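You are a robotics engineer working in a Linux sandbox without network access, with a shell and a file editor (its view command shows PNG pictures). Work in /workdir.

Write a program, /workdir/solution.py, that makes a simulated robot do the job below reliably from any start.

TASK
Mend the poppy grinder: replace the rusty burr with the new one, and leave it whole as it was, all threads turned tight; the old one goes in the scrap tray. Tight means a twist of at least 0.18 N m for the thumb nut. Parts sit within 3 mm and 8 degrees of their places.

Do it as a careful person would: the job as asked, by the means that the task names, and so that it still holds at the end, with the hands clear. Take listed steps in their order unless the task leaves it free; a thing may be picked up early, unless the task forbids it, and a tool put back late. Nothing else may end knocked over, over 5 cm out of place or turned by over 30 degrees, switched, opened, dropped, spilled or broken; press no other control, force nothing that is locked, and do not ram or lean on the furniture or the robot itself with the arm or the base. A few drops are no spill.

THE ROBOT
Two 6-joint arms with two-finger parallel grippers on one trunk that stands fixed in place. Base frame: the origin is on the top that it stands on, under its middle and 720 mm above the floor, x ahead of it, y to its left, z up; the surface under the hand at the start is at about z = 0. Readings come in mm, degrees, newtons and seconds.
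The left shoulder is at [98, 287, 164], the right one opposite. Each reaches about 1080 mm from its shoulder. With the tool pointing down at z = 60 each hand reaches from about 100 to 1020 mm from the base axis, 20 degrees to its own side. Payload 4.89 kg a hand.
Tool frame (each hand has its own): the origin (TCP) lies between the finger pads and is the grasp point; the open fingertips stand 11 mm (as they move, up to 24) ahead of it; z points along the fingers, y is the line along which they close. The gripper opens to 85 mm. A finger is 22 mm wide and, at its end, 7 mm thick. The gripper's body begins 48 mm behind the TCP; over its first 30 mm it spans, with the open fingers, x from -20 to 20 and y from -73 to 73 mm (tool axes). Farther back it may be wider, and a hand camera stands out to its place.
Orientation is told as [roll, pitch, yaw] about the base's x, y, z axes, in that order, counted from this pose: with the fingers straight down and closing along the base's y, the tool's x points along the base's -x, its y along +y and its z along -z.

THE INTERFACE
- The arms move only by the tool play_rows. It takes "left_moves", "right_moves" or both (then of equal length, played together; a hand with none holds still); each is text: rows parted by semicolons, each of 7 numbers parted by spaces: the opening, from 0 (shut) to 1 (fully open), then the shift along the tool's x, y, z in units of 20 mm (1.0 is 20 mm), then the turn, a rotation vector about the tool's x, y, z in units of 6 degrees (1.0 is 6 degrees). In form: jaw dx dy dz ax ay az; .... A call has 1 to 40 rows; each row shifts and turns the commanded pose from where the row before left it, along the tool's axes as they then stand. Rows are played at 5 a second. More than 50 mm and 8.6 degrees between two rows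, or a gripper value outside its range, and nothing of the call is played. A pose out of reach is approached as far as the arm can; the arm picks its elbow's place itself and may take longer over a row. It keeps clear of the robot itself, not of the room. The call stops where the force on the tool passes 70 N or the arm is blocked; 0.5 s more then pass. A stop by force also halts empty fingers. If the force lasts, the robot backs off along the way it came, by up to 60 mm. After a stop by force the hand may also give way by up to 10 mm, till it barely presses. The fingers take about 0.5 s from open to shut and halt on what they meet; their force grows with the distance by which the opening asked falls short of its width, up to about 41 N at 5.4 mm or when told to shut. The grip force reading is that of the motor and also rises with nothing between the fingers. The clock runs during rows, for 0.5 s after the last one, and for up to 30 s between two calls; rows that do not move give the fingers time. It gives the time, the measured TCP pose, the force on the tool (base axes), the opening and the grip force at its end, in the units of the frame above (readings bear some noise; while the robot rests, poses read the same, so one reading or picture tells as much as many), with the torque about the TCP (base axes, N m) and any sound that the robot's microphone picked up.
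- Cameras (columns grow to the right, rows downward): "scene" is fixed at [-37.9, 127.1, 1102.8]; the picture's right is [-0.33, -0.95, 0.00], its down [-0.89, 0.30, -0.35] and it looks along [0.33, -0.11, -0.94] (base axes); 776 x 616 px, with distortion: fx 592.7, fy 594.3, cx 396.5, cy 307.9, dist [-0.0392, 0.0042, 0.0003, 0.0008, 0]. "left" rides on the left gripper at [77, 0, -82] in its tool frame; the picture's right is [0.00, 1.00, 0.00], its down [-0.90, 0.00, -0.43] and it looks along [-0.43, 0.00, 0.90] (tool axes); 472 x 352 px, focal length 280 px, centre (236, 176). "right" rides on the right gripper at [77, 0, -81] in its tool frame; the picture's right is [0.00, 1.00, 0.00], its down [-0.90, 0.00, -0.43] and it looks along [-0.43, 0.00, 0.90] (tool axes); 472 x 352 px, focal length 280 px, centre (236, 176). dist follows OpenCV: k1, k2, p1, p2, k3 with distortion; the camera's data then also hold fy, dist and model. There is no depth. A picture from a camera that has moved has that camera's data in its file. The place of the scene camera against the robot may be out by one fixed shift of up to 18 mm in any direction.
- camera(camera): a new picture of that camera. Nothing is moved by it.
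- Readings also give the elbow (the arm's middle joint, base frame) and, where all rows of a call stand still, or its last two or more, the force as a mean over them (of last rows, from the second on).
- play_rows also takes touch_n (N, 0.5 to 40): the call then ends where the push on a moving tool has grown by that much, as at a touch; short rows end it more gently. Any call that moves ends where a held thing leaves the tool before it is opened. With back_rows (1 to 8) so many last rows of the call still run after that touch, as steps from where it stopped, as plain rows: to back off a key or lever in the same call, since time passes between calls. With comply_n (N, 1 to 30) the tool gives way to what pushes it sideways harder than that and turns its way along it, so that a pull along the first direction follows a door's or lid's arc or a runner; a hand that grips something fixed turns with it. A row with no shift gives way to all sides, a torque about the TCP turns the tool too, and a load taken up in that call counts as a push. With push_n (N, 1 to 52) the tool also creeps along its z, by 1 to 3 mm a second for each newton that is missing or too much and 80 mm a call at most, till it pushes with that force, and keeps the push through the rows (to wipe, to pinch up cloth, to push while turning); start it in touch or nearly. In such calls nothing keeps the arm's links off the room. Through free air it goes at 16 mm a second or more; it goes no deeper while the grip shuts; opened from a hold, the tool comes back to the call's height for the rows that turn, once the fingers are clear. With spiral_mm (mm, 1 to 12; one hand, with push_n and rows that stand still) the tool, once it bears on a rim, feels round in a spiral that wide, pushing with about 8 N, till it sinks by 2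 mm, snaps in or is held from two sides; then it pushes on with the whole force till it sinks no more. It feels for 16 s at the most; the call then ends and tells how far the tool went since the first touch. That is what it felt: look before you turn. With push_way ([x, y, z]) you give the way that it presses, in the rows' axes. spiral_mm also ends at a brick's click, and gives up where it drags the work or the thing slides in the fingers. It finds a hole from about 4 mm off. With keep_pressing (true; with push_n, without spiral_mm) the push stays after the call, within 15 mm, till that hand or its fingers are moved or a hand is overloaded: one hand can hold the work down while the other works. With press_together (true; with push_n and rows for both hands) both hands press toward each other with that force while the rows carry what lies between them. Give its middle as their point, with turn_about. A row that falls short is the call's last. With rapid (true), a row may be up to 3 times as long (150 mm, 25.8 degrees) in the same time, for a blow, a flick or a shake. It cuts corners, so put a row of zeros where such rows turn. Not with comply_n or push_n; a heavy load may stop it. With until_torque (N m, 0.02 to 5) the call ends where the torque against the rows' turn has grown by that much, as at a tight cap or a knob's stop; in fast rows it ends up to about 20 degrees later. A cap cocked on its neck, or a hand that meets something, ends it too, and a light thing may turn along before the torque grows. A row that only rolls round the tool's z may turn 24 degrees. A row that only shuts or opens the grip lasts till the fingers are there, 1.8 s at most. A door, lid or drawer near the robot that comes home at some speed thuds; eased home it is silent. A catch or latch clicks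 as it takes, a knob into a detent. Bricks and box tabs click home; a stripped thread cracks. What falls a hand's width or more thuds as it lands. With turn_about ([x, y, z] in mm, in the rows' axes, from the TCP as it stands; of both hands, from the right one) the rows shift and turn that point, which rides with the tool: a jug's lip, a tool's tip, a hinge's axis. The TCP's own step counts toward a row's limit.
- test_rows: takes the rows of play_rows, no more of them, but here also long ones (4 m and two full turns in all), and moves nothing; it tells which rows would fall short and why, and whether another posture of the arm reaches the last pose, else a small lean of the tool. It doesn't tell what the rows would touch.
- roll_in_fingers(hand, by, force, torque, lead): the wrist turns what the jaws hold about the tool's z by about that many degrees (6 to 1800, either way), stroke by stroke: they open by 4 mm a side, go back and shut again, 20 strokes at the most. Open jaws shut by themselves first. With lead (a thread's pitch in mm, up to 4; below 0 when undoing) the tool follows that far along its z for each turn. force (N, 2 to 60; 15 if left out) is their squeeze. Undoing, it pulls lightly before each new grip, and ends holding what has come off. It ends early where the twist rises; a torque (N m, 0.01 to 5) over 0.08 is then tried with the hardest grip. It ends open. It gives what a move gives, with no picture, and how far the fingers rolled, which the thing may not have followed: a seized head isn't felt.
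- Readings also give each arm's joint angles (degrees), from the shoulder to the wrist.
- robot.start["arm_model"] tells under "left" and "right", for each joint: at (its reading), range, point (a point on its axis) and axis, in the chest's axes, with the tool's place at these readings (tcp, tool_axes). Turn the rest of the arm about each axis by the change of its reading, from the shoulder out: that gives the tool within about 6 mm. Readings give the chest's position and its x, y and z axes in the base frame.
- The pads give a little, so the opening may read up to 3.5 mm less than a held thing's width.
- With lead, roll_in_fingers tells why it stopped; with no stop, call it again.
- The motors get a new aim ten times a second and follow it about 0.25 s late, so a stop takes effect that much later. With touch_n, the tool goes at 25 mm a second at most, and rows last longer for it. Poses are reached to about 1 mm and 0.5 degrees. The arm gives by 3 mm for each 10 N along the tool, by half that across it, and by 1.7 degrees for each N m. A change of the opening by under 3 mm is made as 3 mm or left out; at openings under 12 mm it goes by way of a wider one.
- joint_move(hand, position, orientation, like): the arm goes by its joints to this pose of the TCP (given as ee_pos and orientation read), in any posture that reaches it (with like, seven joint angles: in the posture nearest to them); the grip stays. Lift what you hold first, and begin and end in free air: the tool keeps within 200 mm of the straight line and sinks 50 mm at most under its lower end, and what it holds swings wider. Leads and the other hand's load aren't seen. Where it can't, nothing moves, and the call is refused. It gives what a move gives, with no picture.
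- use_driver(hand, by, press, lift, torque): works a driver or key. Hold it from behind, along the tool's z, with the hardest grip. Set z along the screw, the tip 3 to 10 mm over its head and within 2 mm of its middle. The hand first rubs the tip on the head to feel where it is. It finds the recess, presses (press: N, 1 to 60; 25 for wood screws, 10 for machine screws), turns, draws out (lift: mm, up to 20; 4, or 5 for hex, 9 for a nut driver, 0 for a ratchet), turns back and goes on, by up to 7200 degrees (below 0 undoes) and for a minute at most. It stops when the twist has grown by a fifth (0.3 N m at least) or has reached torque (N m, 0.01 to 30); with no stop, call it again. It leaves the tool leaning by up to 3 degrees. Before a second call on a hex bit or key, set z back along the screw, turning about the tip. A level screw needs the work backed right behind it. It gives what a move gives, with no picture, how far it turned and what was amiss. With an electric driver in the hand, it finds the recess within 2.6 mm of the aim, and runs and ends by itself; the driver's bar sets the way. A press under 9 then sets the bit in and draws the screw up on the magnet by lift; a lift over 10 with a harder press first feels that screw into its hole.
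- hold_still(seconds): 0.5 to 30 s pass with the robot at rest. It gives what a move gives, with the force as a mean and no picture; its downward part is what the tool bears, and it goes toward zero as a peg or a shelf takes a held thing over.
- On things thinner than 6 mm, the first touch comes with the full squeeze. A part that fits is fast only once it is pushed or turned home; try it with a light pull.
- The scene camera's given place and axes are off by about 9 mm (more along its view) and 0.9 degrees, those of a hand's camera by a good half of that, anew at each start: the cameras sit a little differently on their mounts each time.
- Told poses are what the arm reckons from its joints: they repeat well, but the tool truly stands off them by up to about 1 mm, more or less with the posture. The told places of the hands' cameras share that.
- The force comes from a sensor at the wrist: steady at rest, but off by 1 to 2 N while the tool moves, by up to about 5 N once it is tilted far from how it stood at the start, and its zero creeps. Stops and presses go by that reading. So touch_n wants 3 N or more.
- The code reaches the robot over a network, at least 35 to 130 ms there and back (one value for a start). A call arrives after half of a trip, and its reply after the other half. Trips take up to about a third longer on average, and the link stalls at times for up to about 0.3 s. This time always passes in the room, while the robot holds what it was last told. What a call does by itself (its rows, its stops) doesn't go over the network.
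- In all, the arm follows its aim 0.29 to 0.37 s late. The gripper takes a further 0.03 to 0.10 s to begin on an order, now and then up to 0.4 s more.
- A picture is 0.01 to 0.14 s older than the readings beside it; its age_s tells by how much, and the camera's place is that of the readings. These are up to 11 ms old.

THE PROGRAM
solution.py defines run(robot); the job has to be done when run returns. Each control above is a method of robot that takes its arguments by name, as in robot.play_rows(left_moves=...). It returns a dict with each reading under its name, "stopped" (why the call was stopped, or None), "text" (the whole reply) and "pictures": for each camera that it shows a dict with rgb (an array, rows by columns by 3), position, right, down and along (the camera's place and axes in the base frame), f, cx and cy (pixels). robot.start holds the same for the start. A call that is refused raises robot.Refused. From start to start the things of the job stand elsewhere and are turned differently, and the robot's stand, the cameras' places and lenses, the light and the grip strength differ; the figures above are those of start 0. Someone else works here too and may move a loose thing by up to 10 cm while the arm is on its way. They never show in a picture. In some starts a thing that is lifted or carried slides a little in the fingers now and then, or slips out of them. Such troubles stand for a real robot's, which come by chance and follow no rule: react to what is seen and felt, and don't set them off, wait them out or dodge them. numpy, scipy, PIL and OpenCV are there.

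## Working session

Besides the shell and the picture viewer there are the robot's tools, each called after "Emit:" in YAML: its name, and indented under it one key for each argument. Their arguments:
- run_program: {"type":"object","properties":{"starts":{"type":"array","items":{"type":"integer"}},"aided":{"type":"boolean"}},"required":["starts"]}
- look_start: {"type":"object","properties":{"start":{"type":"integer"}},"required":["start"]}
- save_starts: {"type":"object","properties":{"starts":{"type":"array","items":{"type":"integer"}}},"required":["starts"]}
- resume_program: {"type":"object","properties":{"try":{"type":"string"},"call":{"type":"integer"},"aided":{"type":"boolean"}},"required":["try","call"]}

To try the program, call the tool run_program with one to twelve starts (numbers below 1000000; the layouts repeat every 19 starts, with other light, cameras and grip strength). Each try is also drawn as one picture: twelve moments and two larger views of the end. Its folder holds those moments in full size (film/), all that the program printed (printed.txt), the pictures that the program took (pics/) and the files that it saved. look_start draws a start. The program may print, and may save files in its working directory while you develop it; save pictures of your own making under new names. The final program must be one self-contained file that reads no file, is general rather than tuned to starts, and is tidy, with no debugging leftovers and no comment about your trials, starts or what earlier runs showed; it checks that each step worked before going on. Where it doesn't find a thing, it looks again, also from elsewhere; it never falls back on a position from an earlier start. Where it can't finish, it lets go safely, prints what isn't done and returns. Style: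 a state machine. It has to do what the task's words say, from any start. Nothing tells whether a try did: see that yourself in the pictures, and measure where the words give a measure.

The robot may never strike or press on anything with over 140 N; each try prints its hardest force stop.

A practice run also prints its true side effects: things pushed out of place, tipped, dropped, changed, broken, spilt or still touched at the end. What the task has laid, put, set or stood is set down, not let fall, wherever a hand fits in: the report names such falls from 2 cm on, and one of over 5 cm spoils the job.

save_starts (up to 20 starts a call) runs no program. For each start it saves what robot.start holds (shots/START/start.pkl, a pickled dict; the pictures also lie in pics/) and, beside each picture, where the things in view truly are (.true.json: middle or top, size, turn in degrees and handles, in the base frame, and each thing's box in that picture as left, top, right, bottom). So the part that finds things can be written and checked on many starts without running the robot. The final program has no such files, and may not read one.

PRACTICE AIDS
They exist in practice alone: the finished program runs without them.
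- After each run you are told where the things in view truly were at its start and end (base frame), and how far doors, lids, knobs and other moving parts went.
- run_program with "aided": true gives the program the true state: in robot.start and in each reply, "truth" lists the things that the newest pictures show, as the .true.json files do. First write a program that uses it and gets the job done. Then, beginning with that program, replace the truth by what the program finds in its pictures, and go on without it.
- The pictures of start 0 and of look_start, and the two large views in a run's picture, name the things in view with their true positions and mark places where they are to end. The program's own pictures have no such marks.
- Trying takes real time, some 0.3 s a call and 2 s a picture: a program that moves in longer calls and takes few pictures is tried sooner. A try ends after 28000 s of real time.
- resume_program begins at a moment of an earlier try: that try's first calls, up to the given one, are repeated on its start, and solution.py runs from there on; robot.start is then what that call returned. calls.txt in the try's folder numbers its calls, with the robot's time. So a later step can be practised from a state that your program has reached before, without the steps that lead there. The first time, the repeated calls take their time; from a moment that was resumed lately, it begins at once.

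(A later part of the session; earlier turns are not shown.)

View /workdir/tmp/m.png

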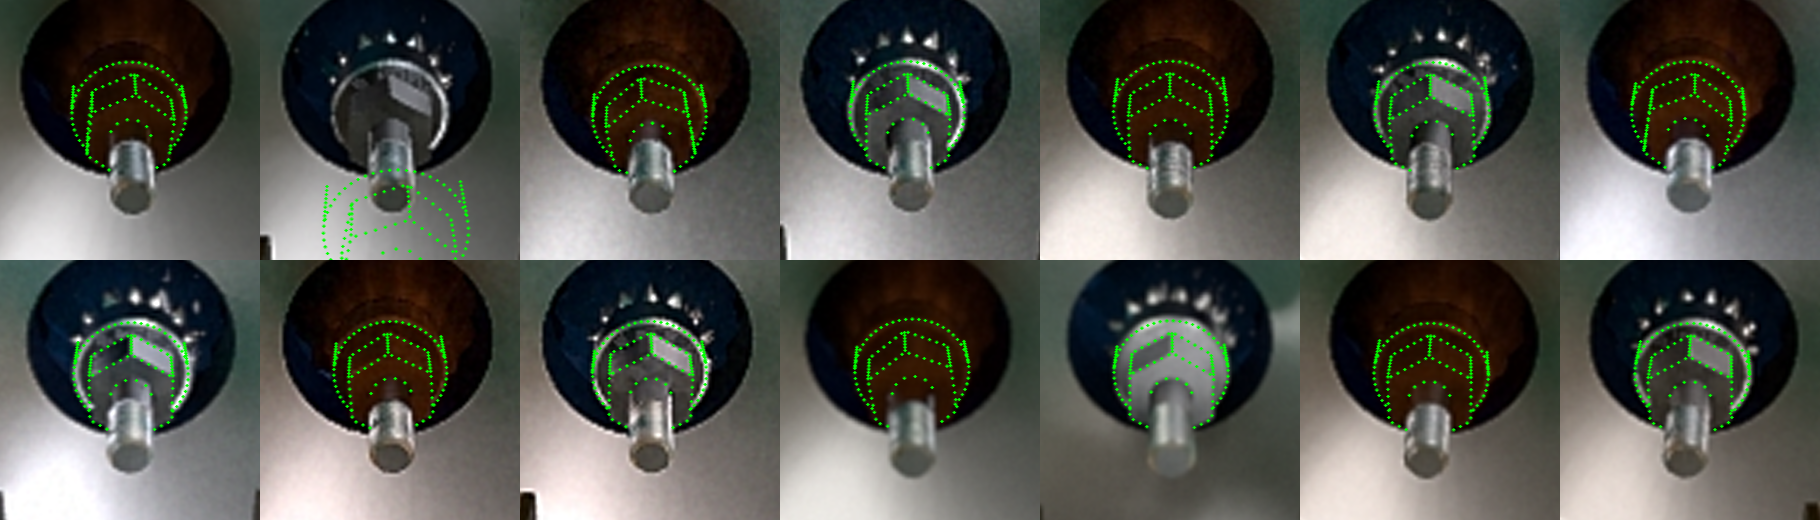

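```bash
cd /workdir && ls -la . src dev tmp | head -100 && cat src/00_head.py src/10_geometry.py src/20_shapes.py
```

```text
.:
total 52
drwxr-xr-x 10 agent agent  4096 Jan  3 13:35 .
drwxr-xr-x 22 root  root   4096 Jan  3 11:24 ..
drwxr-xr-x  2 agent agent  4096 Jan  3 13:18 __pycache__
drwxr-xr-x  2 agent agent  4096 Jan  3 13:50 dev
drwxr-xr-x  2 agent agent  4096 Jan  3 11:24 pics
drwxr-xr-x 26 agent agent  4096 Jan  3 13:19 runs
drwxr-xr-x 21 agent agent  4096 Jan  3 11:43 shots
-rw-r--r--  1 agent agent 11852 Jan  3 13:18 solution.py
drwxr-xr-x  2 agent agent  4096 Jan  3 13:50 src
drwxr-xr-x  3 agent agent  4096 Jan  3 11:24 start0
drwxr-xr-x  2 agent agent  4096 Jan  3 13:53 tmp

dev:
total 72
drwxr-xr-x  2 agent agent 4096 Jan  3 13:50 .
drwxr-xr-x 10 agent agent 4096 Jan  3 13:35 ..
-rw-r--r--  1 agent agent  511 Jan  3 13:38 cal.py
-rw-r--r--  1 agent agent  857 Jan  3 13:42 data.py
-rw-r--r--  1 agent agent 2347 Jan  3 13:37 dimfit.py
-rw-r--r--  1 agent agent 1036 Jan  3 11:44 e1.py
-rw-r--r--  1 agent agent 1210 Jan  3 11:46 e2.py
-rw-r--r--  1 agent agent 2047 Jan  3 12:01 e3.py
-rw-r--r--  1 agent agent 1897 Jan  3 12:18 e4.py
-rw-r--r--  1 agent agent 2301 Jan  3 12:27 e5.py
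-rw-r--r--  1 agent agent 1509 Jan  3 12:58 e6.py
-rw-r--r--  1 agent agent 7312 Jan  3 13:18 e7.py
-rw-r--r--  1 agent agent 2652 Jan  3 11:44 lib0.py
-rw-r--r--  1 agent agent 4540 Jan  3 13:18 lib1.py
-rw-r--r--  1 agent agent  817 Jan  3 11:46 mont.py
-rw-r--r--  1 agent agent 1811 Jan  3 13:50 vis.py

src:
total 56
drwxr-xr-x  2 agent agent 4096 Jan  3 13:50 .
drwxr-xr-x 10 agent agent 4096 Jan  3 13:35 ..
-rw-r--r--  1 agent agent  157 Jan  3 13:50 00_head.py
-rw-r--r--  1 agent agent 2877 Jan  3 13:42 10_geometry.py
-rw-r--r--  1 agent agent 4739 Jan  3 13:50 20_shapes.py
-rw-r--r--  1 agent agent 9735 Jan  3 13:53 30_view.py
-rw-r--r--  1 agent agent 3965 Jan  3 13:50 35_search.py
-rw-r--r--  1 agent agent 5970 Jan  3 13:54 40_parts.py
-rw-r--r--  1 agent agent 6918 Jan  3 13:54 45_world.py

tmp:
total 18268
drwxr-xr-x  2 agent agent    4096 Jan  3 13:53 .
drwxr-xr-x 10 agent agent    4096 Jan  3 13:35 ..
-rw-r--r--  1 agent agent    3920 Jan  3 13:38 cal.pkl
-rw-r--r--  1 agent agent 1753846 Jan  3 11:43 leaf.png
-rw-r--r--  1 agent agent 1163016 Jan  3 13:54 m.png
-rw-r--r--  1 agent agent 3161789 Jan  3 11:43 m0.png
-rw-r--r--  1 agent agent 4576938 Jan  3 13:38 m1.png
-rw-r--r--  1 agent agent 2504253 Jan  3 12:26 m2.png
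-rw-r--r--  1 agent agent 3104187 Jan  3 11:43 m3.png
-rw-r--r--  1 agent agent 2356543 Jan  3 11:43 m4.png
-rw-r--r--  1 agent agent    1037 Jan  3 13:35 t1.py
-rw-r--r--  1 agent agent     232 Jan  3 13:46 t10.py
-rw-r--r--  1 agent agent    1733 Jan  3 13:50 t11.py
-rw-r--r--  1 agent agent    1343 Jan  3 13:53 t12.py
-rw-r--r--  1 agent agent     396 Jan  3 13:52 t13.py
-rw-r--r--  1 agent agent     740 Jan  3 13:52 t14.py
-rw-r--r--  1 agent agent    1244 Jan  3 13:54 t15.py
-rw-r--r--  1 agent agent    1585 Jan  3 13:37 t2.py
-rw-r--r--  1 agent agent    1930 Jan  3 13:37 t3.py
-rw-r--r--  1 agent agent     825 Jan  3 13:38 t4.py
-rw-r--r--  1 agent agent     728 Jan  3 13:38 t5.py
-rw-r--r--  1 agent agent    2856 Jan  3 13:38 t6.py
-rw-r--r--  1 agent agent    2355 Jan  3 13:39 t7.py
-rw-r--r--  1 agent agent    2087 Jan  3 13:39 t8.py
-rw-r--r--  1 agent agent    1852 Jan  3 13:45 t9.py
import math
from functools import cached_property
from typing import NamedTuple

import cv2
import numpy as np
from scipy.spatial.transform import Rotation

# --------------------------------------------------------------------------
# Geometry (mm, degrees; base frame unless said otherwise)
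# --------------------------------------------------------------------------

EX, EY, EZ = np.eye(3)
FINGERS_DOWN = np.diag([-1.0, 1.0, -1.0])


def vec(x, y, z):
    return np.array([x, y, z], float)


def unit(v):
    return v / max(np.linalg.norm(v), 1e-9)


def at_height(p, z):
    return vec(p[0], p[1], z)


def apart(p, q):
    """Distance between two points as seen from above."""
    return math.hypot(p[0] - q[0], p[1] - q[1])


def wrap(angle, period=360.0):
    return (angle + period / 2) % period - period / 2


def heading(v):
    return math.degrees(math.atan2(v[1], v[0]))


def towards(angle):
    return vec(math.cos(math.radians(angle)), math.sin(math.radians(angle)), 0)


def rotation(degrees):
    """Matrix of a rotation vector given in degrees."""
    return cv2.Rodrigues(np.radians(np.asarray(degrees, float)))[0]


def rotation_vector(matrix):
    return Rotation.from_matrix(matrix).as_rotvec(degrees=True)


def about_z(angle):
    return rotation(EZ * angle)


def angle_between(a, b):
    return math.degrees(math.atan2(np.linalg.norm(np.cross(a, b)), a @ b))


def tipping(axis):
    """The shortest rotation that takes the vertical to this axis."""
    hinge = np.cross(EZ, axis)
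    if np.linalg.norm(hinge) < 1e-6:
        hinge = EX
    return rotation(unit(hinge) * angle_between(EZ, axis))


class Pose:
    """A frame: axes as the columns of R, origin at p."""

    def __init__(self, p=(0, 0, 0), R=None):
        self.p = np.array(p, float)
        self.R = np.eye(3) if R is None else R

    def __call__(self, points):
        return np.asarray(points, float) @ self.R.T + self.p

    def __matmul__(self, other):
        return Pose(self(other.p), self.R @ other.R)

    def inverse(self):
        return Pose(-self.p @ self.R, self.R.T)

    @property
    def axis(self):
        return self.R[:, 2]

    @property
    def tilt(self):
        return angle_between(self.axis, EZ)

    @property
    def yaw(self):
        return heading((tipping(self.axis).T @ self.R)[:, 0])


def standing(p, yaw=0.0):
    return Pose(p, about_z(yaw))


def fingertip(gap):
    """How far the fingertips stand ahead of the TCP at this opening."""
    link = 57.0
    return 24.0 - link + math.sqrt(link ** 2 - (gap / 2 - 5.5) ** 2)


def finger_boxes(gap):
    """Corners of boxes round the fingers, in the hand's frame (z up the fingers from the TCP)."""
    tip, inner = -fingertip(gap), gap / 2
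    return [np.array([(x, side * (inner + y), tip + z) for x in (-width, width) for y in ys for z in zs])
            for side in (-1, 1)
            for width, ys, zs in ((11.5, (-0.3, 8), (0, 39)), (12, (5, 16), (9, 45)),
                                  (20, (2, 24), (39, 62)), (20, (20, 45), (52, 75)))]


# --------------------------------------------------------------------------
# Shapes: convex pieces, with the edges and colours that show on them
# --------------------------------------------------------------------------

def circle(radius, z, x=0.0, sides=28, phase=0.0):
    a = np.radians(phase + np.arange(sides) * 360.0 / sides)
    return np.c_[x + radius * np.cos(a), radius * np.sin(a), np.full(sides, z)]


def hexagon(flats, z):
    return circle(flats / math.sqrt(3), z, sides=6, phase=30)


def rectangle(x0, x1, y0, y1, z, corner=0.0):
    points = []
    for k, (x, y) in enumerate([(x1 - corner, y1 - corner), (x0 + corner, y1 - corner),
                                (x0 + corner, y0 + corner), (x1 - corner, y0 + corner)]):
        for a in np.linspace(0, 90, 6 if corner else 1):
            points.append(vec(x, y, z) + corner * towards(90 * k + a))
    return np.array(points)


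class Shape:
    """A thing's looks in its own frame; cue names a colour that it always shows."""

    def __init__(self, spacing, cue=None):
        self.spacing, self.cue = spacing, cue
        self.hulls = []
        self.solids = []
        # One row an edge point: place, direction, the two faces' normals, crease?, weight.
        self.edges = np.zeros((0, 14))
        # Name of a colour -> rows of place, normal, weight.
        self.paint = {}

    @cached_property
    def corners(self):
        return np.vstack(self.hulls)

    def _edge(self, a, b, face, other, crease, weight):
        length = np.linalg.norm(b - a)
        n = max(1, round(length / self.spacing))
        share = weight * length / n / self.spacing
        rows = [[*(a + (b - a) * (i + 0.5) / n), *unit(b - a), *face, *other, crease, share]
                for i in range(n)]
        if weight:
            self.edges = np.vstack([self.edges, rows])

    def piece(self, low, high, bottom=1.0, side=1.0, top=1.0, facets=False, creases=True,
              colour=None):
        """A convex piece between two outlines; the numbers weigh its edges."""
        n = len(low)
        walls = [unit(np.cross(low[(i + 1) % n] - low[i], high[i] - low[i])) for i in range(n)]
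        for i, wall in enumerate(walls):
            j = (i + 1) % n
            self._edge(low[i], low[j], wall, -EZ, creases, bottom)
            self._edge(high[i], high[j], wall, EZ, creases, top)
            self._edge(low[i], high[i], wall, walls[i - 1], facets, side)
            if colour and i % 2:
                self.spot(colour, (low[i] + low[j] + high[i] + high[j]) / 4, wall, 2 / n)
        normals = np.array(walls + [-EZ, EZ])
        self.solids.append((normals, np.sum(normals * np.vstack([low, low[0], high[0]]), 1)))
        self.hulls.append(np.vstack([low, high]))
        return self

    def line(self, outline, normal=EZ, weight=1.0):
        """A closed line drawn on a face, such as the mouth of a hole."""
        for a, b in zip(outline, np.roll(outline, -1, 0)):
            self._edge(a, b, normal, normal, True, weight)
        return self

    def spot(self, colour, points, normal=EZ, weight=1.0):
        points = np.atleast_2d(points)
        rows = [[*p, *normal, weight / len(points)] for p in points]
        self.paint[colour] = np.vstack([self.paint.get(colour, np.zeros((0, 7))), rows])
        return self

    def hides(self, points, eye):
        """Which of these points lie behind one of the pieces, seen from eye."""
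        hidden = np.zeros(len(points), bool)
        for normals, offsets in self.solids:
            outside = points @ normals.T - (offsets - 0.3)
            rate = (eye - points) @ normals.T
            t = -outside / np.where(np.abs(rate) < 1e-9, 1e-9, rate)
            enter = np.where(rate < 0, t, 0).max(1)
            leave = np.where(rate >= 0, t, 1).min(1)
            hidden |= leave > enter + 1e-3
        return hidden

    def visible_edges(self, eye):
        e = self.edges
        ray = eye - e[:, :3]
        first, second = np.sum(ray * e[:, 6:9], 1) > 0, np.sum(ray * e[:, 9:12], 1) > 0
        e = e[(first ^ second) | ((e[:, 12] > 0) & first & second)]
        return e[~self.hides(e[:, :3], eye)]

    def visible_paint(self, eye):
        for colour, rows in self.paint.items():
            ray = eye - rows[:, :3]
            facing = np.sum(ray * rows[:, 3:6], 1) / np.linalg.norm(ray, axis=1)
            keep = (facing > 0.25) & ~self.hides(rows[:, :3], eye)
            yield colour, rows[keep, :3], rows[keep, 6] * facing[keep]

    def resting(self, R):
        """The pose turned by R, with the middle over the origin and the lowest point at z = 0."""
        corners = self.corners @ R.T
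        return Pose(-at_height((corners.min(0) + corners.max(0)) / 2, corners[:, 2].min()), R)
```

```bash
cd /workdir && cat src/30_view.py src/35_search.py
```

```text
# --------------------------------------------------------------------------
# Pictures and model fitting
# --------------------------------------------------------------------------

WAYS = 8


def ramp(x, zero, one):
    return np.clip((x - zero) / (one - zero), 0, 1)


def sample(image, u, v):
    return cv2.remap(image, u.astype(np.float32), v.astype(np.float32), cv2.INTER_LINEAR,
                     borderMode=cv2.BORDER_REPLICATE)


def pick(image, pixels):
    """The image's values at the nearest pixels."""
    u, v = np.clip(np.round(pixels), 0, np.array(image.shape[1::-1]) - 1).astype(int).T
    return image[v, u]


def colour_maps(rgb, free):
    """How much each pixel looks like each of the things' colours, 0 to 1."""
    r, g, b = np.log(cv2.GaussianBlur(rgb, (0, 0), 0.7) + 6).transpose(2, 0, 1)
    light = (r + g + b) / 3
    light -= np.median(light[free])
    violet = (r + b) / 2 - g
    grey = ramp(np.abs(r - b), 0.45, 0.3)
    red = ramp(r - g, 0.33, 0.45)
    closed = cv2.morphologyEx(light, cv2.MORPH_CLOSE, np.ones((21, 21), np.uint8))
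    return {
        "blue": ramp(b - g, 0.08, 0.18) * ramp(b - r, 0.1, 0.2),
        "red": red,
        "brass": ramp(g - b, 0.45, 0.7) * ramp(r - g, 0.45, 0.35),
        "black": np.maximum(ramp(light, -0.4, -0.9) * ramp(violet, -0.02, 0.03) * grey,
                            ramp(light, -1.4, -1.9) * (1 - red)),
        "steel": ramp(violet, 0.005, 0.03) * ramp(np.abs(r - b), 0.25, 0.15) * ramp(light, -1.5, -1.1),
        "hole": ramp(closed - light, 0.3, 0.8),
    }


def edge_maps(tone):
    """For each of the WAYS directions, how well an edge across it shows at each pixel."""
    gx = cv2.Sobel(tone, cv2.CV_32F, 1, 0, scale=0.125)
    gy = cv2.Sobel(tone, cv2.CV_32F, 0, 1, scale=0.125)
    xx, yy, xy = (gx * gx).mean(2), (gy * gy).mean(2), (gx * gy).mean(2)
    size, way = np.sqrt(xx + yy), 0.5 * np.arctan2(2 * xy, xx - yy)
    crest = size / (cv2.dilate(size, np.ones((3, 3), np.uint8)) + 1e-6)
    strength = size ** 2 / (size ** 2 + 0.022 ** 2) * crest ** 2
    return [strength * np.cos(way - k * np.pi / WAYS) ** 8 for k in range(WAYS)]


class Support(NamedTuple):
    """How well a picture bears a pose out, 0 to 1 each."""

    edges: float
    colour: float
    in_view: float

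    @property
    def score(self):
        return 0.6 * self.edges + 0.4 * self.colour


class Lens:
    """What is learnt about the hand camera: how it truly sits, and its colour cast."""

    def __init__(self):
        self.offset = Pose()
        self.gain = np.ones(3, np.float32)


class View:
    """One picture of the hand camera, with the hand's pose and opening at that time."""

    def __init__(self, picture, hand, gap, lens, zoom=1.0):
        self.picture, self.hand, self.gap, self.lens = picture, hand, gap, lens
        self.rgb = cv2.resize(picture["rgb"], None, fx=zoom, fy=zoom, interpolation=cv2.INTER_AREA)
        self.f = picture["f"] * zoom
        self.centre = (np.array([picture["cx"], picture["cy"]]) + 0.5) * zoom - 0.5
        axes = np.column_stack([picture["right"], picture["down"], picture["along"]])
        self.told = Pose(picture["position"], Rotation.from_matrix(axes).as_matrix())
        self.tone = cv2.GaussianBlur(np.log(self.rgb.astype(np.float32) + 25), (0, 0), 0.7)
        self.free = np.zeros(self.rgb.shape[:2], np.uint8)
        self.free[2:-2, 2:-2] = 255
        for box in finger_boxes(gap):
            self.cover(hand(box))

    @property
    def camera(self):
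        return self.told @ self.lens.offset

    @cached_property
    def colours(self):
        return colour_maps(self.rgb.astype(np.float32) * self.lens.gain, self.free > 0)

    def zoomed(self, zoom):
        return View(self.picture, self.hand, self.gap, self.lens, zoom)

    def cover(self, points):
        """Leave out what lies behind the hull of these points."""
        hull = cv2.convexHull(np.round(np.clip(self.project(points), -5e3, 5e3)).astype(np.int32))
        cv2.fillConvexPoly(self.free, hull, 0)

    def project(self, points):
        c = self.camera.inverse()(points)
        return self.centre + self.f * c[..., :2] / np.maximum(c[..., 2:], 1.0)

    def scale(self, point):
        """Pixels to the millimetre at this point."""
        return self.f / max(self.camera.inverse()(point)[2], 1.0)

    def shows(self, pixels):
        return pick(self.free, pixels) > 250

    def outline(self, shape, pose):
        """The shape's edges in this picture: points, pixels, normals there, weights."""
        edges = shape.visible_edges(pose.inverse()(self.camera.p))
        points = pose(edges[:, :3])
        pixels = self.project(points)
        along = self.project(points + edges[:, 3:6] @ pose.R.T) - pixels
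        length = np.linalg.norm(along, axis=1) + 1e-9
        normals = along[:, ::-1] * [1, -1] / length[:, None]
        return points, pixels, normals, edges[:, 13] * length / self.scale(pose.p)

    def nearest_edges(self, pixels, normals, reach):
        """Along each normal: the distance to the likeliest edge, and how clear it is."""
        steps = np.arange(-reach - 1.5, reach + 1.6, 0.5)
        line = pixels[:, None] + normals[:, None] * steps[:, None]
        aside = (normals[:, ::-1] * [1, -1])[:, None]
        rows = [sample(self.tone, *(line + k * aside).transpose(2, 0, 1)) for k in (-1, 0, 1)]
        profile = sum(rows) / 3
        across = np.sqrt(((profile[:, 2:] - profile[:, :-2]) ** 2).mean(2))
        lengthwise = np.sqrt(((rows[2] - rows[0])[:, 1:-1] ** 2).mean(2)) / 2
        left, middle, right = across[:, :-2], across[:, 1:-1], across[:, 2:]
        clear = middle ** 2 / (middle ** 2 + 0.025 ** 2 + 3 * lengthwise[:, 1:-1] ** 2)
        clear *= (middle >= left) & (middle > right)
        steps = steps[2:-2]
        best = np.argmax(clear * middle ** 0.25 * np.exp(-0.7 * (steps / reach) ** 2), 1)
        at = np.arange(len(best)), best
        bend = np.minimum(left[at] - 2 * middle[at] + right[at], -1e-9)
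        nudge = np.clip(0.5 * (left[at] - right[at]) / bend, -1, 1)
        return steps[best] + 0.5 * nudge, clear[at]

    def misfit(self, shape, pose, reach):
        """Edge points, how far each is off in pixels, its pixels per mm of shift, its weight."""
        points, pixels, normals, weights = self.outline(shape, pose)
        keep = self.shows(pixels)
        if not keep.any():
            return np.zeros((0, 3)), np.zeros(0), np.zeros((0, 3)), np.zeros(0)
        points, pixels, normals = points[keep], pixels[keep], normals[keep]
        off, clear = self.nearest_edges(pixels, normals, reach)
        camera = self.camera
        depth = camera.inverse()(points)[:, 2:]
        slope = np.c_[normals * self.f, -np.sum(normals * (pixels - self.centre), 1)] / depth
        return points, off, slope @ camera.R.T, weights[keep] * clear

    def support(self, shape, pose):
        _, pixels, normals, weights = self.outline(shape, pose)
        shown = weights * self.shows(pixels)
        if shown.sum() < 3:
            return Support(0.0, 0.0, 0.0)
        off, clear = self.nearest_edges(pixels, normals, 1.5)
        edges = shown @ (clear * np.exp(-0.5 * off ** 2)) / shown.sum()
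        found = seen = 0.0
        for colour, points, shares in shape.visible_paint(pose.inverse()(self.camera.p)):
            spots = self.project(pose(points))
            shares = shares * self.shows(spots)
            found, seen = found + shares @ pick(self.colours[colour], spots), seen + shares.sum()
        return Support(edges, found / seen if seen else 0.0, shown.sum() / weights.sum())


def solve_robustly(jacobian, off, weights, prior, drift, tolerance):
    """Least squares that ignores stray edges. prior: 1 / spread; drift: way come so far."""
    step = np.zeros(len(prior))
    for _ in range(4):
        w = weights / (1 + ((off - jacobian @ step) / tolerance) ** 2) ** 2
        step = np.linalg.solve((jacobian.T * w) @ jacobian + np.diag(prior ** 2),
                               (jacobian.T * w) @ off - prior ** 2 * drift)
    return step


def motion_jacobian(points, slope, frame):
    """Pixels per mm of shift and per degree of turn, along and about the frame's axes."""
    return np.c_[slope @ frame.R, np.radians(np.cross(points - frame.p, slope)) @ frame.R]


def nudged(pose, step):
    return pose @ Pose(step[:3], rotation(step[3:]))


def fit(shape, pose, views, spread, reaches=(4, 3, 2, 1.5)):
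    """Move the pose onto the pictures' edges; spread bounds shift and turn in its own axes."""
    prior, drift = 1 / np.array(spread, float), np.zeros(6)
    for reach in reaches:
        points, off, slope, weights = map(
            np.concatenate, zip(*(view.misfit(shape, pose, reach) for view in views)))
        step = solve_robustly(motion_jacobian(points, slope, pose), off, weights, prior, drift,
                              0.6 * reach)
        pose, drift = nudged(pose, step), drift + step
    return pose


def calibrate(shape, pose, views, lens):
    """Fit a standing thing's pose and the camera's seat together to views from all round."""
    prior = 1 / np.array([50, 50, 0.05, 0.05, 0.05, 20, 5, 5, 8, 0.5, 0.5, 0.5])
    drift = np.zeros(12)
    for reach in (12, 10, 8, 6, 4, 3, 2, 2, 1.5):
        rows = []
        for view in views:
            points, off, slope, weights = view.misfit(shape, pose, reach)
            rows.append((np.c_[motion_jacobian(points, slope, pose),
                               -motion_jacobian(points, slope, view.camera)], off, weights))
        step = solve_robustly(*map(np.concatenate, zip(*rows)), prior, drift, 0.6 * reach)
        pose, lens.offset = nudged(pose, step[:6]), nudged(lens.offset, step[6:])
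        drift += step
    return pose


class Scanner:
    """Slides a shape over a coarse copy of a view to find where it might be."""

    UNSEEN = 0.15

    def __init__(self, view, middle, covered=()):
        self.view = view = view.zoomed(min(1.0, 0.85 / view.scale(middle)))
        for points in covered:
            view.cover(points)
        edges = [cv2.GaussianBlur(cv2.dilate(image, np.ones((3, 3), np.uint8)), (0, 0), 0.8)
                 for image in edge_maps(view.tone)]
        self.busy = np.max(edges, 0) * (view.free > 0)
        self.layers = {colour: WAYS + k for k, colour in enumerate(view.colours)}
        self.maps = np.array(edges + [cv2.blur(image, (3, 3)) for image in view.colours.values()],
                             np.float32)
        self.maps[:, view.free == 0] = self.UNSEEN

    def scores(self, shape, pose, shifts):
        """The evidence of edges and colours for the pose, moved by each of the shifts."""
        view, camera = self.view, self.view.camera
        points, _, normals, weights = view.outline(shape, pose)
        ways = np.round(np.arctan2(normals[:, 1], normals[:, 0]) * WAYS / np.pi).astype(int) % WAYS
        every = slice(None, None, 1 + len(points) // 70)
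        edges = [(points[every], ways[every], weights[every])]
        paint = [(pose(spots), np.full(len(spots), self.layers[colour]), shares)
                 for colour, spots, shares in shape.visible_paint(pose.inverse()(camera.p))]
        _, height, width = self.maps.shape
        evidence = []
        for terms in (edges, paint):
            points, layers, weights = map(np.concatenate, zip(*terms))
            x, y, z = (camera.inverse()(points).T[:, None].astype(np.float32)
                       + (shifts @ camera.R).T[:, :, None].astype(np.float32))
            z = np.float32(view.f) / np.maximum(z, 1)
            u = np.clip(x * z + float(view.centre[0] + 0.5), 0, width - 1).astype(np.int32)
            v = np.clip(y * z + float(view.centre[1] + 0.5), 0, height - 1).astype(np.int32)
            evidence.append(self.maps[layers, v, u] @ weights / (weights.sum() + 1e-9))
        return Support(*evidence, 1.0).score

    def best(self, shape, poses, shifts, count):
        """For the count likeliest of the poses: the score and the pose at its best shift."""
        found = []
        for pose in poses:
            scores = self.scores(shape, pose, shifts)
            found.append((scores.max(), Pose(shifts[scores.argmax()]) @ pose))
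        return sorted(found, key=lambda entry: -entry[0])[:count]

    def candidates(self, shape, rests, places, count):
        """The likeliest poses of the shape, resting in one of these ways on one of the places."""
        view = self.view
        if len(places):
            span = 1 + round(np.ptp(shape.corners, axis=0).max() * view.scale(places.mean(0)))
            pixels = view.project(places + 15 * EZ)
            keep = pick(cv2.blur(self.busy, (span, span)), pixels) > 0.08
            if shape.cue:
                cue = view.colours[shape.cue] * (view.free > 0)
                keep &= pick(cv2.blur(cue.astype(np.float32), (span, span)), pixels) > 0.012
            places = places[keep]
        if not len(places):
            return []
        size = 0.3 * np.linalg.norm(view.camera.p - places.mean(0))
        cells = np.floor((places - places.min(0)) / size) @ [1, 1000, 0]
        found = []
        for cell in np.unique(cells):
            group = places[cells == cell]
            middle = group.mean(0)
            found += self.best(shape, [Pose(middle) @ rest for rest in rests], group - middle, 3)
        return [pose for _, pose in sorted(found, key=lambda entry: -entry[0])[:count]]


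def grid(middle, radius, step=2.5):
    """Points on a level grid, within the radius of the middle."""
    ticks = np.arange(-radius, radius + 0.1, step)
    x, y = (axis.ravel() for axis in np.meshgrid(ticks, ticks))
    return (np.c_[x, y, np.zeros(len(x))] + middle)[np.hypot(x, y) <= radius]
```

```bash
cd /workdir && cat src/40_parts.py src/45_world.py
```

```text
# --------------------------------------------------------------------------
# The things of the job. Each one's origin is the middle of its underside;
# the grinder's is under its post, with x along the crank.
# --------------------------------------------------------------------------

BOARD = (-220, 220, -80, 230)
BOARD_TOP = 12.0
PLATE = (-74.7, 74.7, -69.5, 59.5)
PLATE_TOP = 25.6
POST_TOP = 112.0
TRAY_FLOOR = 4.0


def grinder_shape():
    shape = Shape(4, "blue")
    shape.piece(rectangle(*PLATE, BOARD_TOP, 19.6), rectangle(*PLATE, PLATE_TOP, 19.6),
                creases=False)
    shape.piece(circle(34, PLATE_TOP), circle(34, 52), 0, 0, 0)
    shape.piece(circle(30, 52, sides=72), circle(52.3, 74.1, sides=72), 0, 0, 2)
    shape.piece(circle(4, 52, sides=8), circle(4, POST_TOP, sides=8), 0, 0, 0)
    return shape.spot("blue", [(x, y, PLATE_TOP) for x in (-64, 64) for y in (-58, -35, 25, 48)])


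def whole_grinder_shape():
    shape = grinder_shape()
    shape.piece(circle(15.2, 77), circle(15.2, 89), 0, 0, 0)
    shape.piece(circle(16, 106), circle(16, 118), 0, 1, 3, creases=False)
    shape.line(circle(4.5, 118, sides=12), weight=2)
    shape.piece(rectangle(0, 90, -7, 7, 80), rectangle(0, 90, -7, 7, 87), 0, 0, 0)
    shape.piece(circle(11.4, 94, 85.3), circle(11.4, 113, 85.3), 0, 0, 0)
    return shape.spot("red", circle(4, 114, 85.3, 3), weight=0.5)


def tray_shape():
    shape = Shape(4, "steel")
    shape.piece(*(rectangle(-49.5, 49.5, -42, 42, z, 11) for z in (0, 21)), 0, 0, 1)
    shape.line(rectangle(-47.5, 47.5, -40, 40, 21, 9))
    return shape.spot("steel", rectangle(-25, 25, -18, 18, 21, 12)[::2])


def ring_shape(radius, low, high, bore, colour):
    shape = Shape(2, colour).piece(circle(radius, low), circle(radius, high), colour=colour)
    for z, normal in ((high, EZ), (low, -EZ)):
        shape.line(circle(bore, z, sides=14), normal)
        shape.spot(colour, circle((radius + bore) / 2, z, sides=10), normal)
    shape.hulls.append(circle(radius - 1, 0))
    return shape


def crank_shape():
    shape = Shape(2.5, "red").piece(circle(15.2, 0), circle(15.2, 12))
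    for z, normal in ((12, EZ), (0, -EZ)):
        shape.line(hexagon(16.6, z), normal).spot("steel", circle(12.5, z, sides=8), normal, 0.3)
    shape.piece(*(rectangle(12, 80, -7, 7, z) for z in (3, 9.8)), 0.6, 0, 0.6, creases=False)
    knob = [circle(radius, z, 85.3, 16) for radius, z in ((11.4, 17), (11.4, 35.7), (9, 38))]
    shape.piece(knob[0], knob[1], top=0, creases=False, colour="red")
    shape.piece(knob[1], knob[2], bottom=0, creases=False)
    shape.hulls.append(circle(8, 0, 85.3, 8))
    return shape.spot("red", circle(5, 38, 85.3, 4))


def burr_shape(colour):
    shape = Shape(2, colour).piece(circle(21.6, 3.5), circle(13.8, 25.5), top=0, colour=colour)
    shape.piece(circle(11.8, 25.5), circle(11.8, 38.3), bottom=0.5, colour=colour)
    shape.piece(hexagon(16.1, 38.3), hexagon(16.1, 49.1), bottom=0.5, facets=True)
    for z, normal in ((49.1, EZ), (3.5, -EZ)):
        shape.line(circle(4.1, z, sides=14), normal, 2).spot("hole", circle(1, z, sides=3), normal)
        shape.spot(colour or "steel", circle(6.5, z, sides=6), normal, 0.5)
    shape.hulls.append(circle(21, 0))
    return shape


def mounted_burr_shape(colour):
    """What shows of a burr that sits on the post, down in the hopper."""
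    shape = Shape(1.5).piece(circle(11.8, 25.5), circle(11.8, 38.3), bottom=0)
    shape.piece(hexagon(16.1, 38.3), hexagon(16.1, 49.1), bottom=0.7, facets=True)
    shape.piece(circle(4.2, 49.1, sides=12), circle(4.2, 73, sides=12), 1, 0, 0)
    return shape.spot(colour or "steel", circle(6.5, 49.1, sides=8))


class Thing:
    """Something loose. It looks the same after a turn by period; 0 means round."""

    def __init__(self, name, shape, period):
        self.name, self.shape, self.period = name, shape, period
        self.pose = None

    def turned(self, R, period):
        """Its resting poses for R, turned about the vertical in fine enough steps."""
        step = min(20.0, 900 / np.ptp(self.shape.corners, axis=0).max())
        return [self.shape.resting(about_z(yaw) @ R) for yaw in np.arange(0, period or 1, step)]

    def upright(self):
        return self.turned(np.eye(3), self.period)

    def fallen(self):
        return []


class Part(Thing):
    """A part of the grinder.

    seat: its height on the post. grip, width: the height of the TCP over its
    origin and the opening when it is held upright, with the hand turned by
    twist against it. handle, girth: where it is taken to be set upright.
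    falls: the rotation vectors to the other ways in which it can lie.
    """

    def __init__(self, name, shape, period, seat, grip, width, twist, handle, girth, falls,
                 mounted_shape=None):
        super().__init__(name, shape, period)
        self.seat, self.grip, self.width, self.twist = seat, grip, width, twist
        self.handle, self.girth, self.falls = vec(*handle), girth, falls
        self.mounted_shape = mounted_shape or shape

    def fallen(self):
        return [rest for fall in self.falls for rest in self.turned(rotation(fall), 360)]


def burr(name, colour):
    return Part(name, burr_shape(colour), 60, seat=39, grip=63, width=16, twist=30,
                handle=(0, 0, 35), girth=23.5, falls=[EY * 105],
                mounted_shape=mounted_burr_shape(colour))


def crank():
    return Part("crank", crank_shape(), 360, seat=77, grip=25, width=30.5, twist=180,
                handle=(85.3, 0, 27), girth=22.5, falls=[EX * 90, EX * -90, EY * 163])


def collar():
    return Part("collar", ring_shape(12, 1.4, 12.6, 4.7, "brass"), 0, seat=89, grip=25.7, width=23,
                twist=0, handle=(0, 0, 6.5), girth=23, falls=[EY * 90])


def thumb_nut():
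    return Part("thumb nut", ring_shape(16, 3.9, 16.2, 4.4, "black"), 0, seat=102, grip=24.7, width=30.7,
                twist=0, handle=(0, 0, 8), girth=30.7, falls=[EY * 90])


# --------------------------------------------------------------------------
# What is known of the bench, and how things are found on it
# --------------------------------------------------------------------------

FREE, HELD = 8.0, 0.02      # spreads of a fit, in mm or degrees


class Sighting(NamedTuple):
    pose: Pose
    support: Support
    score: float


def sighting(shape, pose, views, handicap=0.0):
    support = Support(*np.mean([view.support(shape, pose) for view in views], 0))
    return Sighting(pose, support, support.score - 0.3 * max(0, 0.7 - support.in_view) - handicap)


def likeliest(sightings):
    return max(sightings, key=lambda found: found.score, default=None)


def credible(found):
    return (found is not None and found.score > 0.5 and found.support.edges > 0.4
            and found.support.in_view > 0.4)


def inside(points, extent, margin=0.0):
    x, y = points[..., 0], points[..., 1]
    x0, x1, y0, y1 = extent
    return (x > x0 + margin) & (x < x1 - margin) & (y > y0 + margin) & (y < y1 - margin)


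class Bench:
    def __init__(self):
        self.lens = Lens()
        self.body, self.whole = grinder_shape(), whole_grinder_shape()
        self.grinder = None
        self.tray = Thing("scrap tray", tray_shape(), 180)
        self.old_burr, self.new_burr = burr("rusty burr", "red"), burr("new burr", None)
        self.crank, self.collar, self.nut = crank(), collar(), thumb_nut()
        self.things = [self.tray, self.old_burr, self.new_burr, self.crank, self.collar, self.nut]

    def on_board(self, points, margin=0.0):
        return inside(self.grinder.inverse()(points), BOARD, margin)

    def in_tray(self, points, margin=0.0):
        if self.tray.pose is None:
            return np.zeros(np.shape(points)[:-1], bool)
        return inside(self.tray.pose.inverse()(points), (-47, 47, -40, 40), margin)

    def ground(self, points, thing):
        """The height of what the thing would stand on at each of these points."""
        height = np.where(self.on_board(points), BOARD_TOP, 0.0)
        if thing is not self.tray:
            height = np.where(inside(self.grinder.inverse()(points), PLATE), PLATE_TOP, height)
            height = height + TRAY_FLOOR * self.in_tray(points)
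        return height

    def hulls(self, but=()):
        """The corners of each convex piece that stands on the bench."""
        placed = [(thing.shape, thing.pose) for thing in self.things
                  if thing.pose is not None and thing not in but]
        return [pose(hull) for shape, pose in placed + [(self.body, self.grinder)]
                for hull in shape.hulls]

    def spot_grinder(self, view, middle):
        rests = [standing((0, 0, 0), yaw) for yaw in range(0, 360, 8)]
        poses = Scanner(view, middle).candidates(self.whole, rests, grid(middle, 330, 3), 4)
        spread = [FREE, FREE, FREE, HELD, HELD, FREE]
        return likeliest(sighting(self.whole, fit(self.whole, pose, [view], spread), [view])
                         for pose in poses)

    def learn_colour_cast(self, view):
        """Set the gains that make the board grey."""
        points = grid(self.grinder((0, 75, BOARD_TOP)), 200, 15)
        pixels = view.project(points[self.on_board(points, 10)])
        colour = np.median(pick(view.rgb, pixels[view.shows(pixels)]), 0)
        self.lens.gain = (colour.mean() / colour).astype(np.float32)

    def spot(self, thing, view, middle, radius):
        """The likeliest pose of a loose thing within the radius of the middle."""
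        middle = at_height(middle, 0)
        others = [hull for hull in self.hulls(but=(thing, self.tray))
                  if apart(hull.mean(0), middle) > 30 or radius > 60]
        scanner = Scanner(view, middle + 25 * EZ, others)
        points = grid(middle, radius)
        points = points[self.on_board(points, -130)]
        places = points + self.ground(points, thing)[:, None] * EZ
        brink = points[self.on_board(points, -25) & ~self.on_board(points, 20)]
        tipped = [thing.shape.resting(self.grinder.R @ about_z(way) @ rotation(EY * tilt))
                  for way in range(0, 360, 90) for tilt in (22, 34) if thing.period <= 60]
        found = []
        for rests, where, handicap in ((thing.upright(), places, 0.0), (tipped, brink, 0.03),
                                       (thing.fallen(), places, 0.05)):
            for pose in scanner.candidates(thing.shape, rests, where, 6):
                found.append(sighting(thing.shape, self.settle(thing, pose, [view]), [view], handicap))
            if found and likeliest(found).support.edges > 0.6 and likeliest(found).score > 0.72:
                break
        return likeliest(found)

    def stands_flat(self, thing, pose):
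        ground = self.ground(pose(thing.shape.corners * [0.8, 0.8, 1]), thing)
        return pose.tilt < 3 and np.ptp(ground) < 1 and abs(pose.p[2] - ground[0]) < 2.5

    def settle(self, thing, pose, views):
        """Fit a loose thing; one that stands flat keeps its height and stays upright."""
        turn = FREE if thing.period else HELD
        if self.stands_flat(thing, pose):
            return fit(thing.shape, pose, views, [FREE, FREE, HELD, HELD, HELD, turn])
        return fit(thing.shape, pose, views, [3, 3, 3, 3, 3, turn])

    def spot_on_post(self, part, view, yaw):
        """The likeliest pose of a part that is threaded on the post, turned about so."""
        turns = {0: [0], 60: range(-30, 30, 12), 360: range(-40, 41, 5)}[part.period]
        droops = (0, 6) if part is self.crank else (0,)
        poses = [Pose(at_height(self.grinder.p, part.seat), about_z(yaw + turn) @ rotation(EY * droop))
                 for turn in turns for droop in droops]
        shifts = np.arange(-1, POST_TOP + 2 - part.seat)[:, None] * EZ
        spread = [0.5, 0.5, 3, 0.7, 2 if part is self.crank else 0.7, FREE if part.period else HELD]
        shape = part.mounted_shape
        poses += [pose for _, pose in Scanner(view, poses[0].p).best(shape, poses, shifts, 3)]
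        return likeliest(sighting(shape, fit(shape, pose, [view], spread), [view])
                         for pose in poses[-8:])

    @staticmethod
    def spot_in_hand(part, view, expected):
        """The likeliest pose of a held part, which may have slid or swung between the pads."""
        pinch = Pose((0, 0, -15))
        swings = [view.hand @ pinch @ Pose(R=rotation(EY * swing)) @ pinch.inverse() @ expected
                  for swing in range(-12, 13, 4)]
        slides = np.arange(-14, 10.1)[:, None] * EZ
        found = Scanner(view, swings[0].p).best(part.shape, swings, slides, 3)
        spread = [0.3, 0.3, 3, 0.8, 0.8, 1 if part.period else HELD]
        return likeliest(
            sighting(part.shape, fit(part.shape, start, [view], spread), [view], handicap)
            for start, handicap in [(view.hand @ expected, 0.0)] + [(pose, 0.05) for _, pose in found])
```

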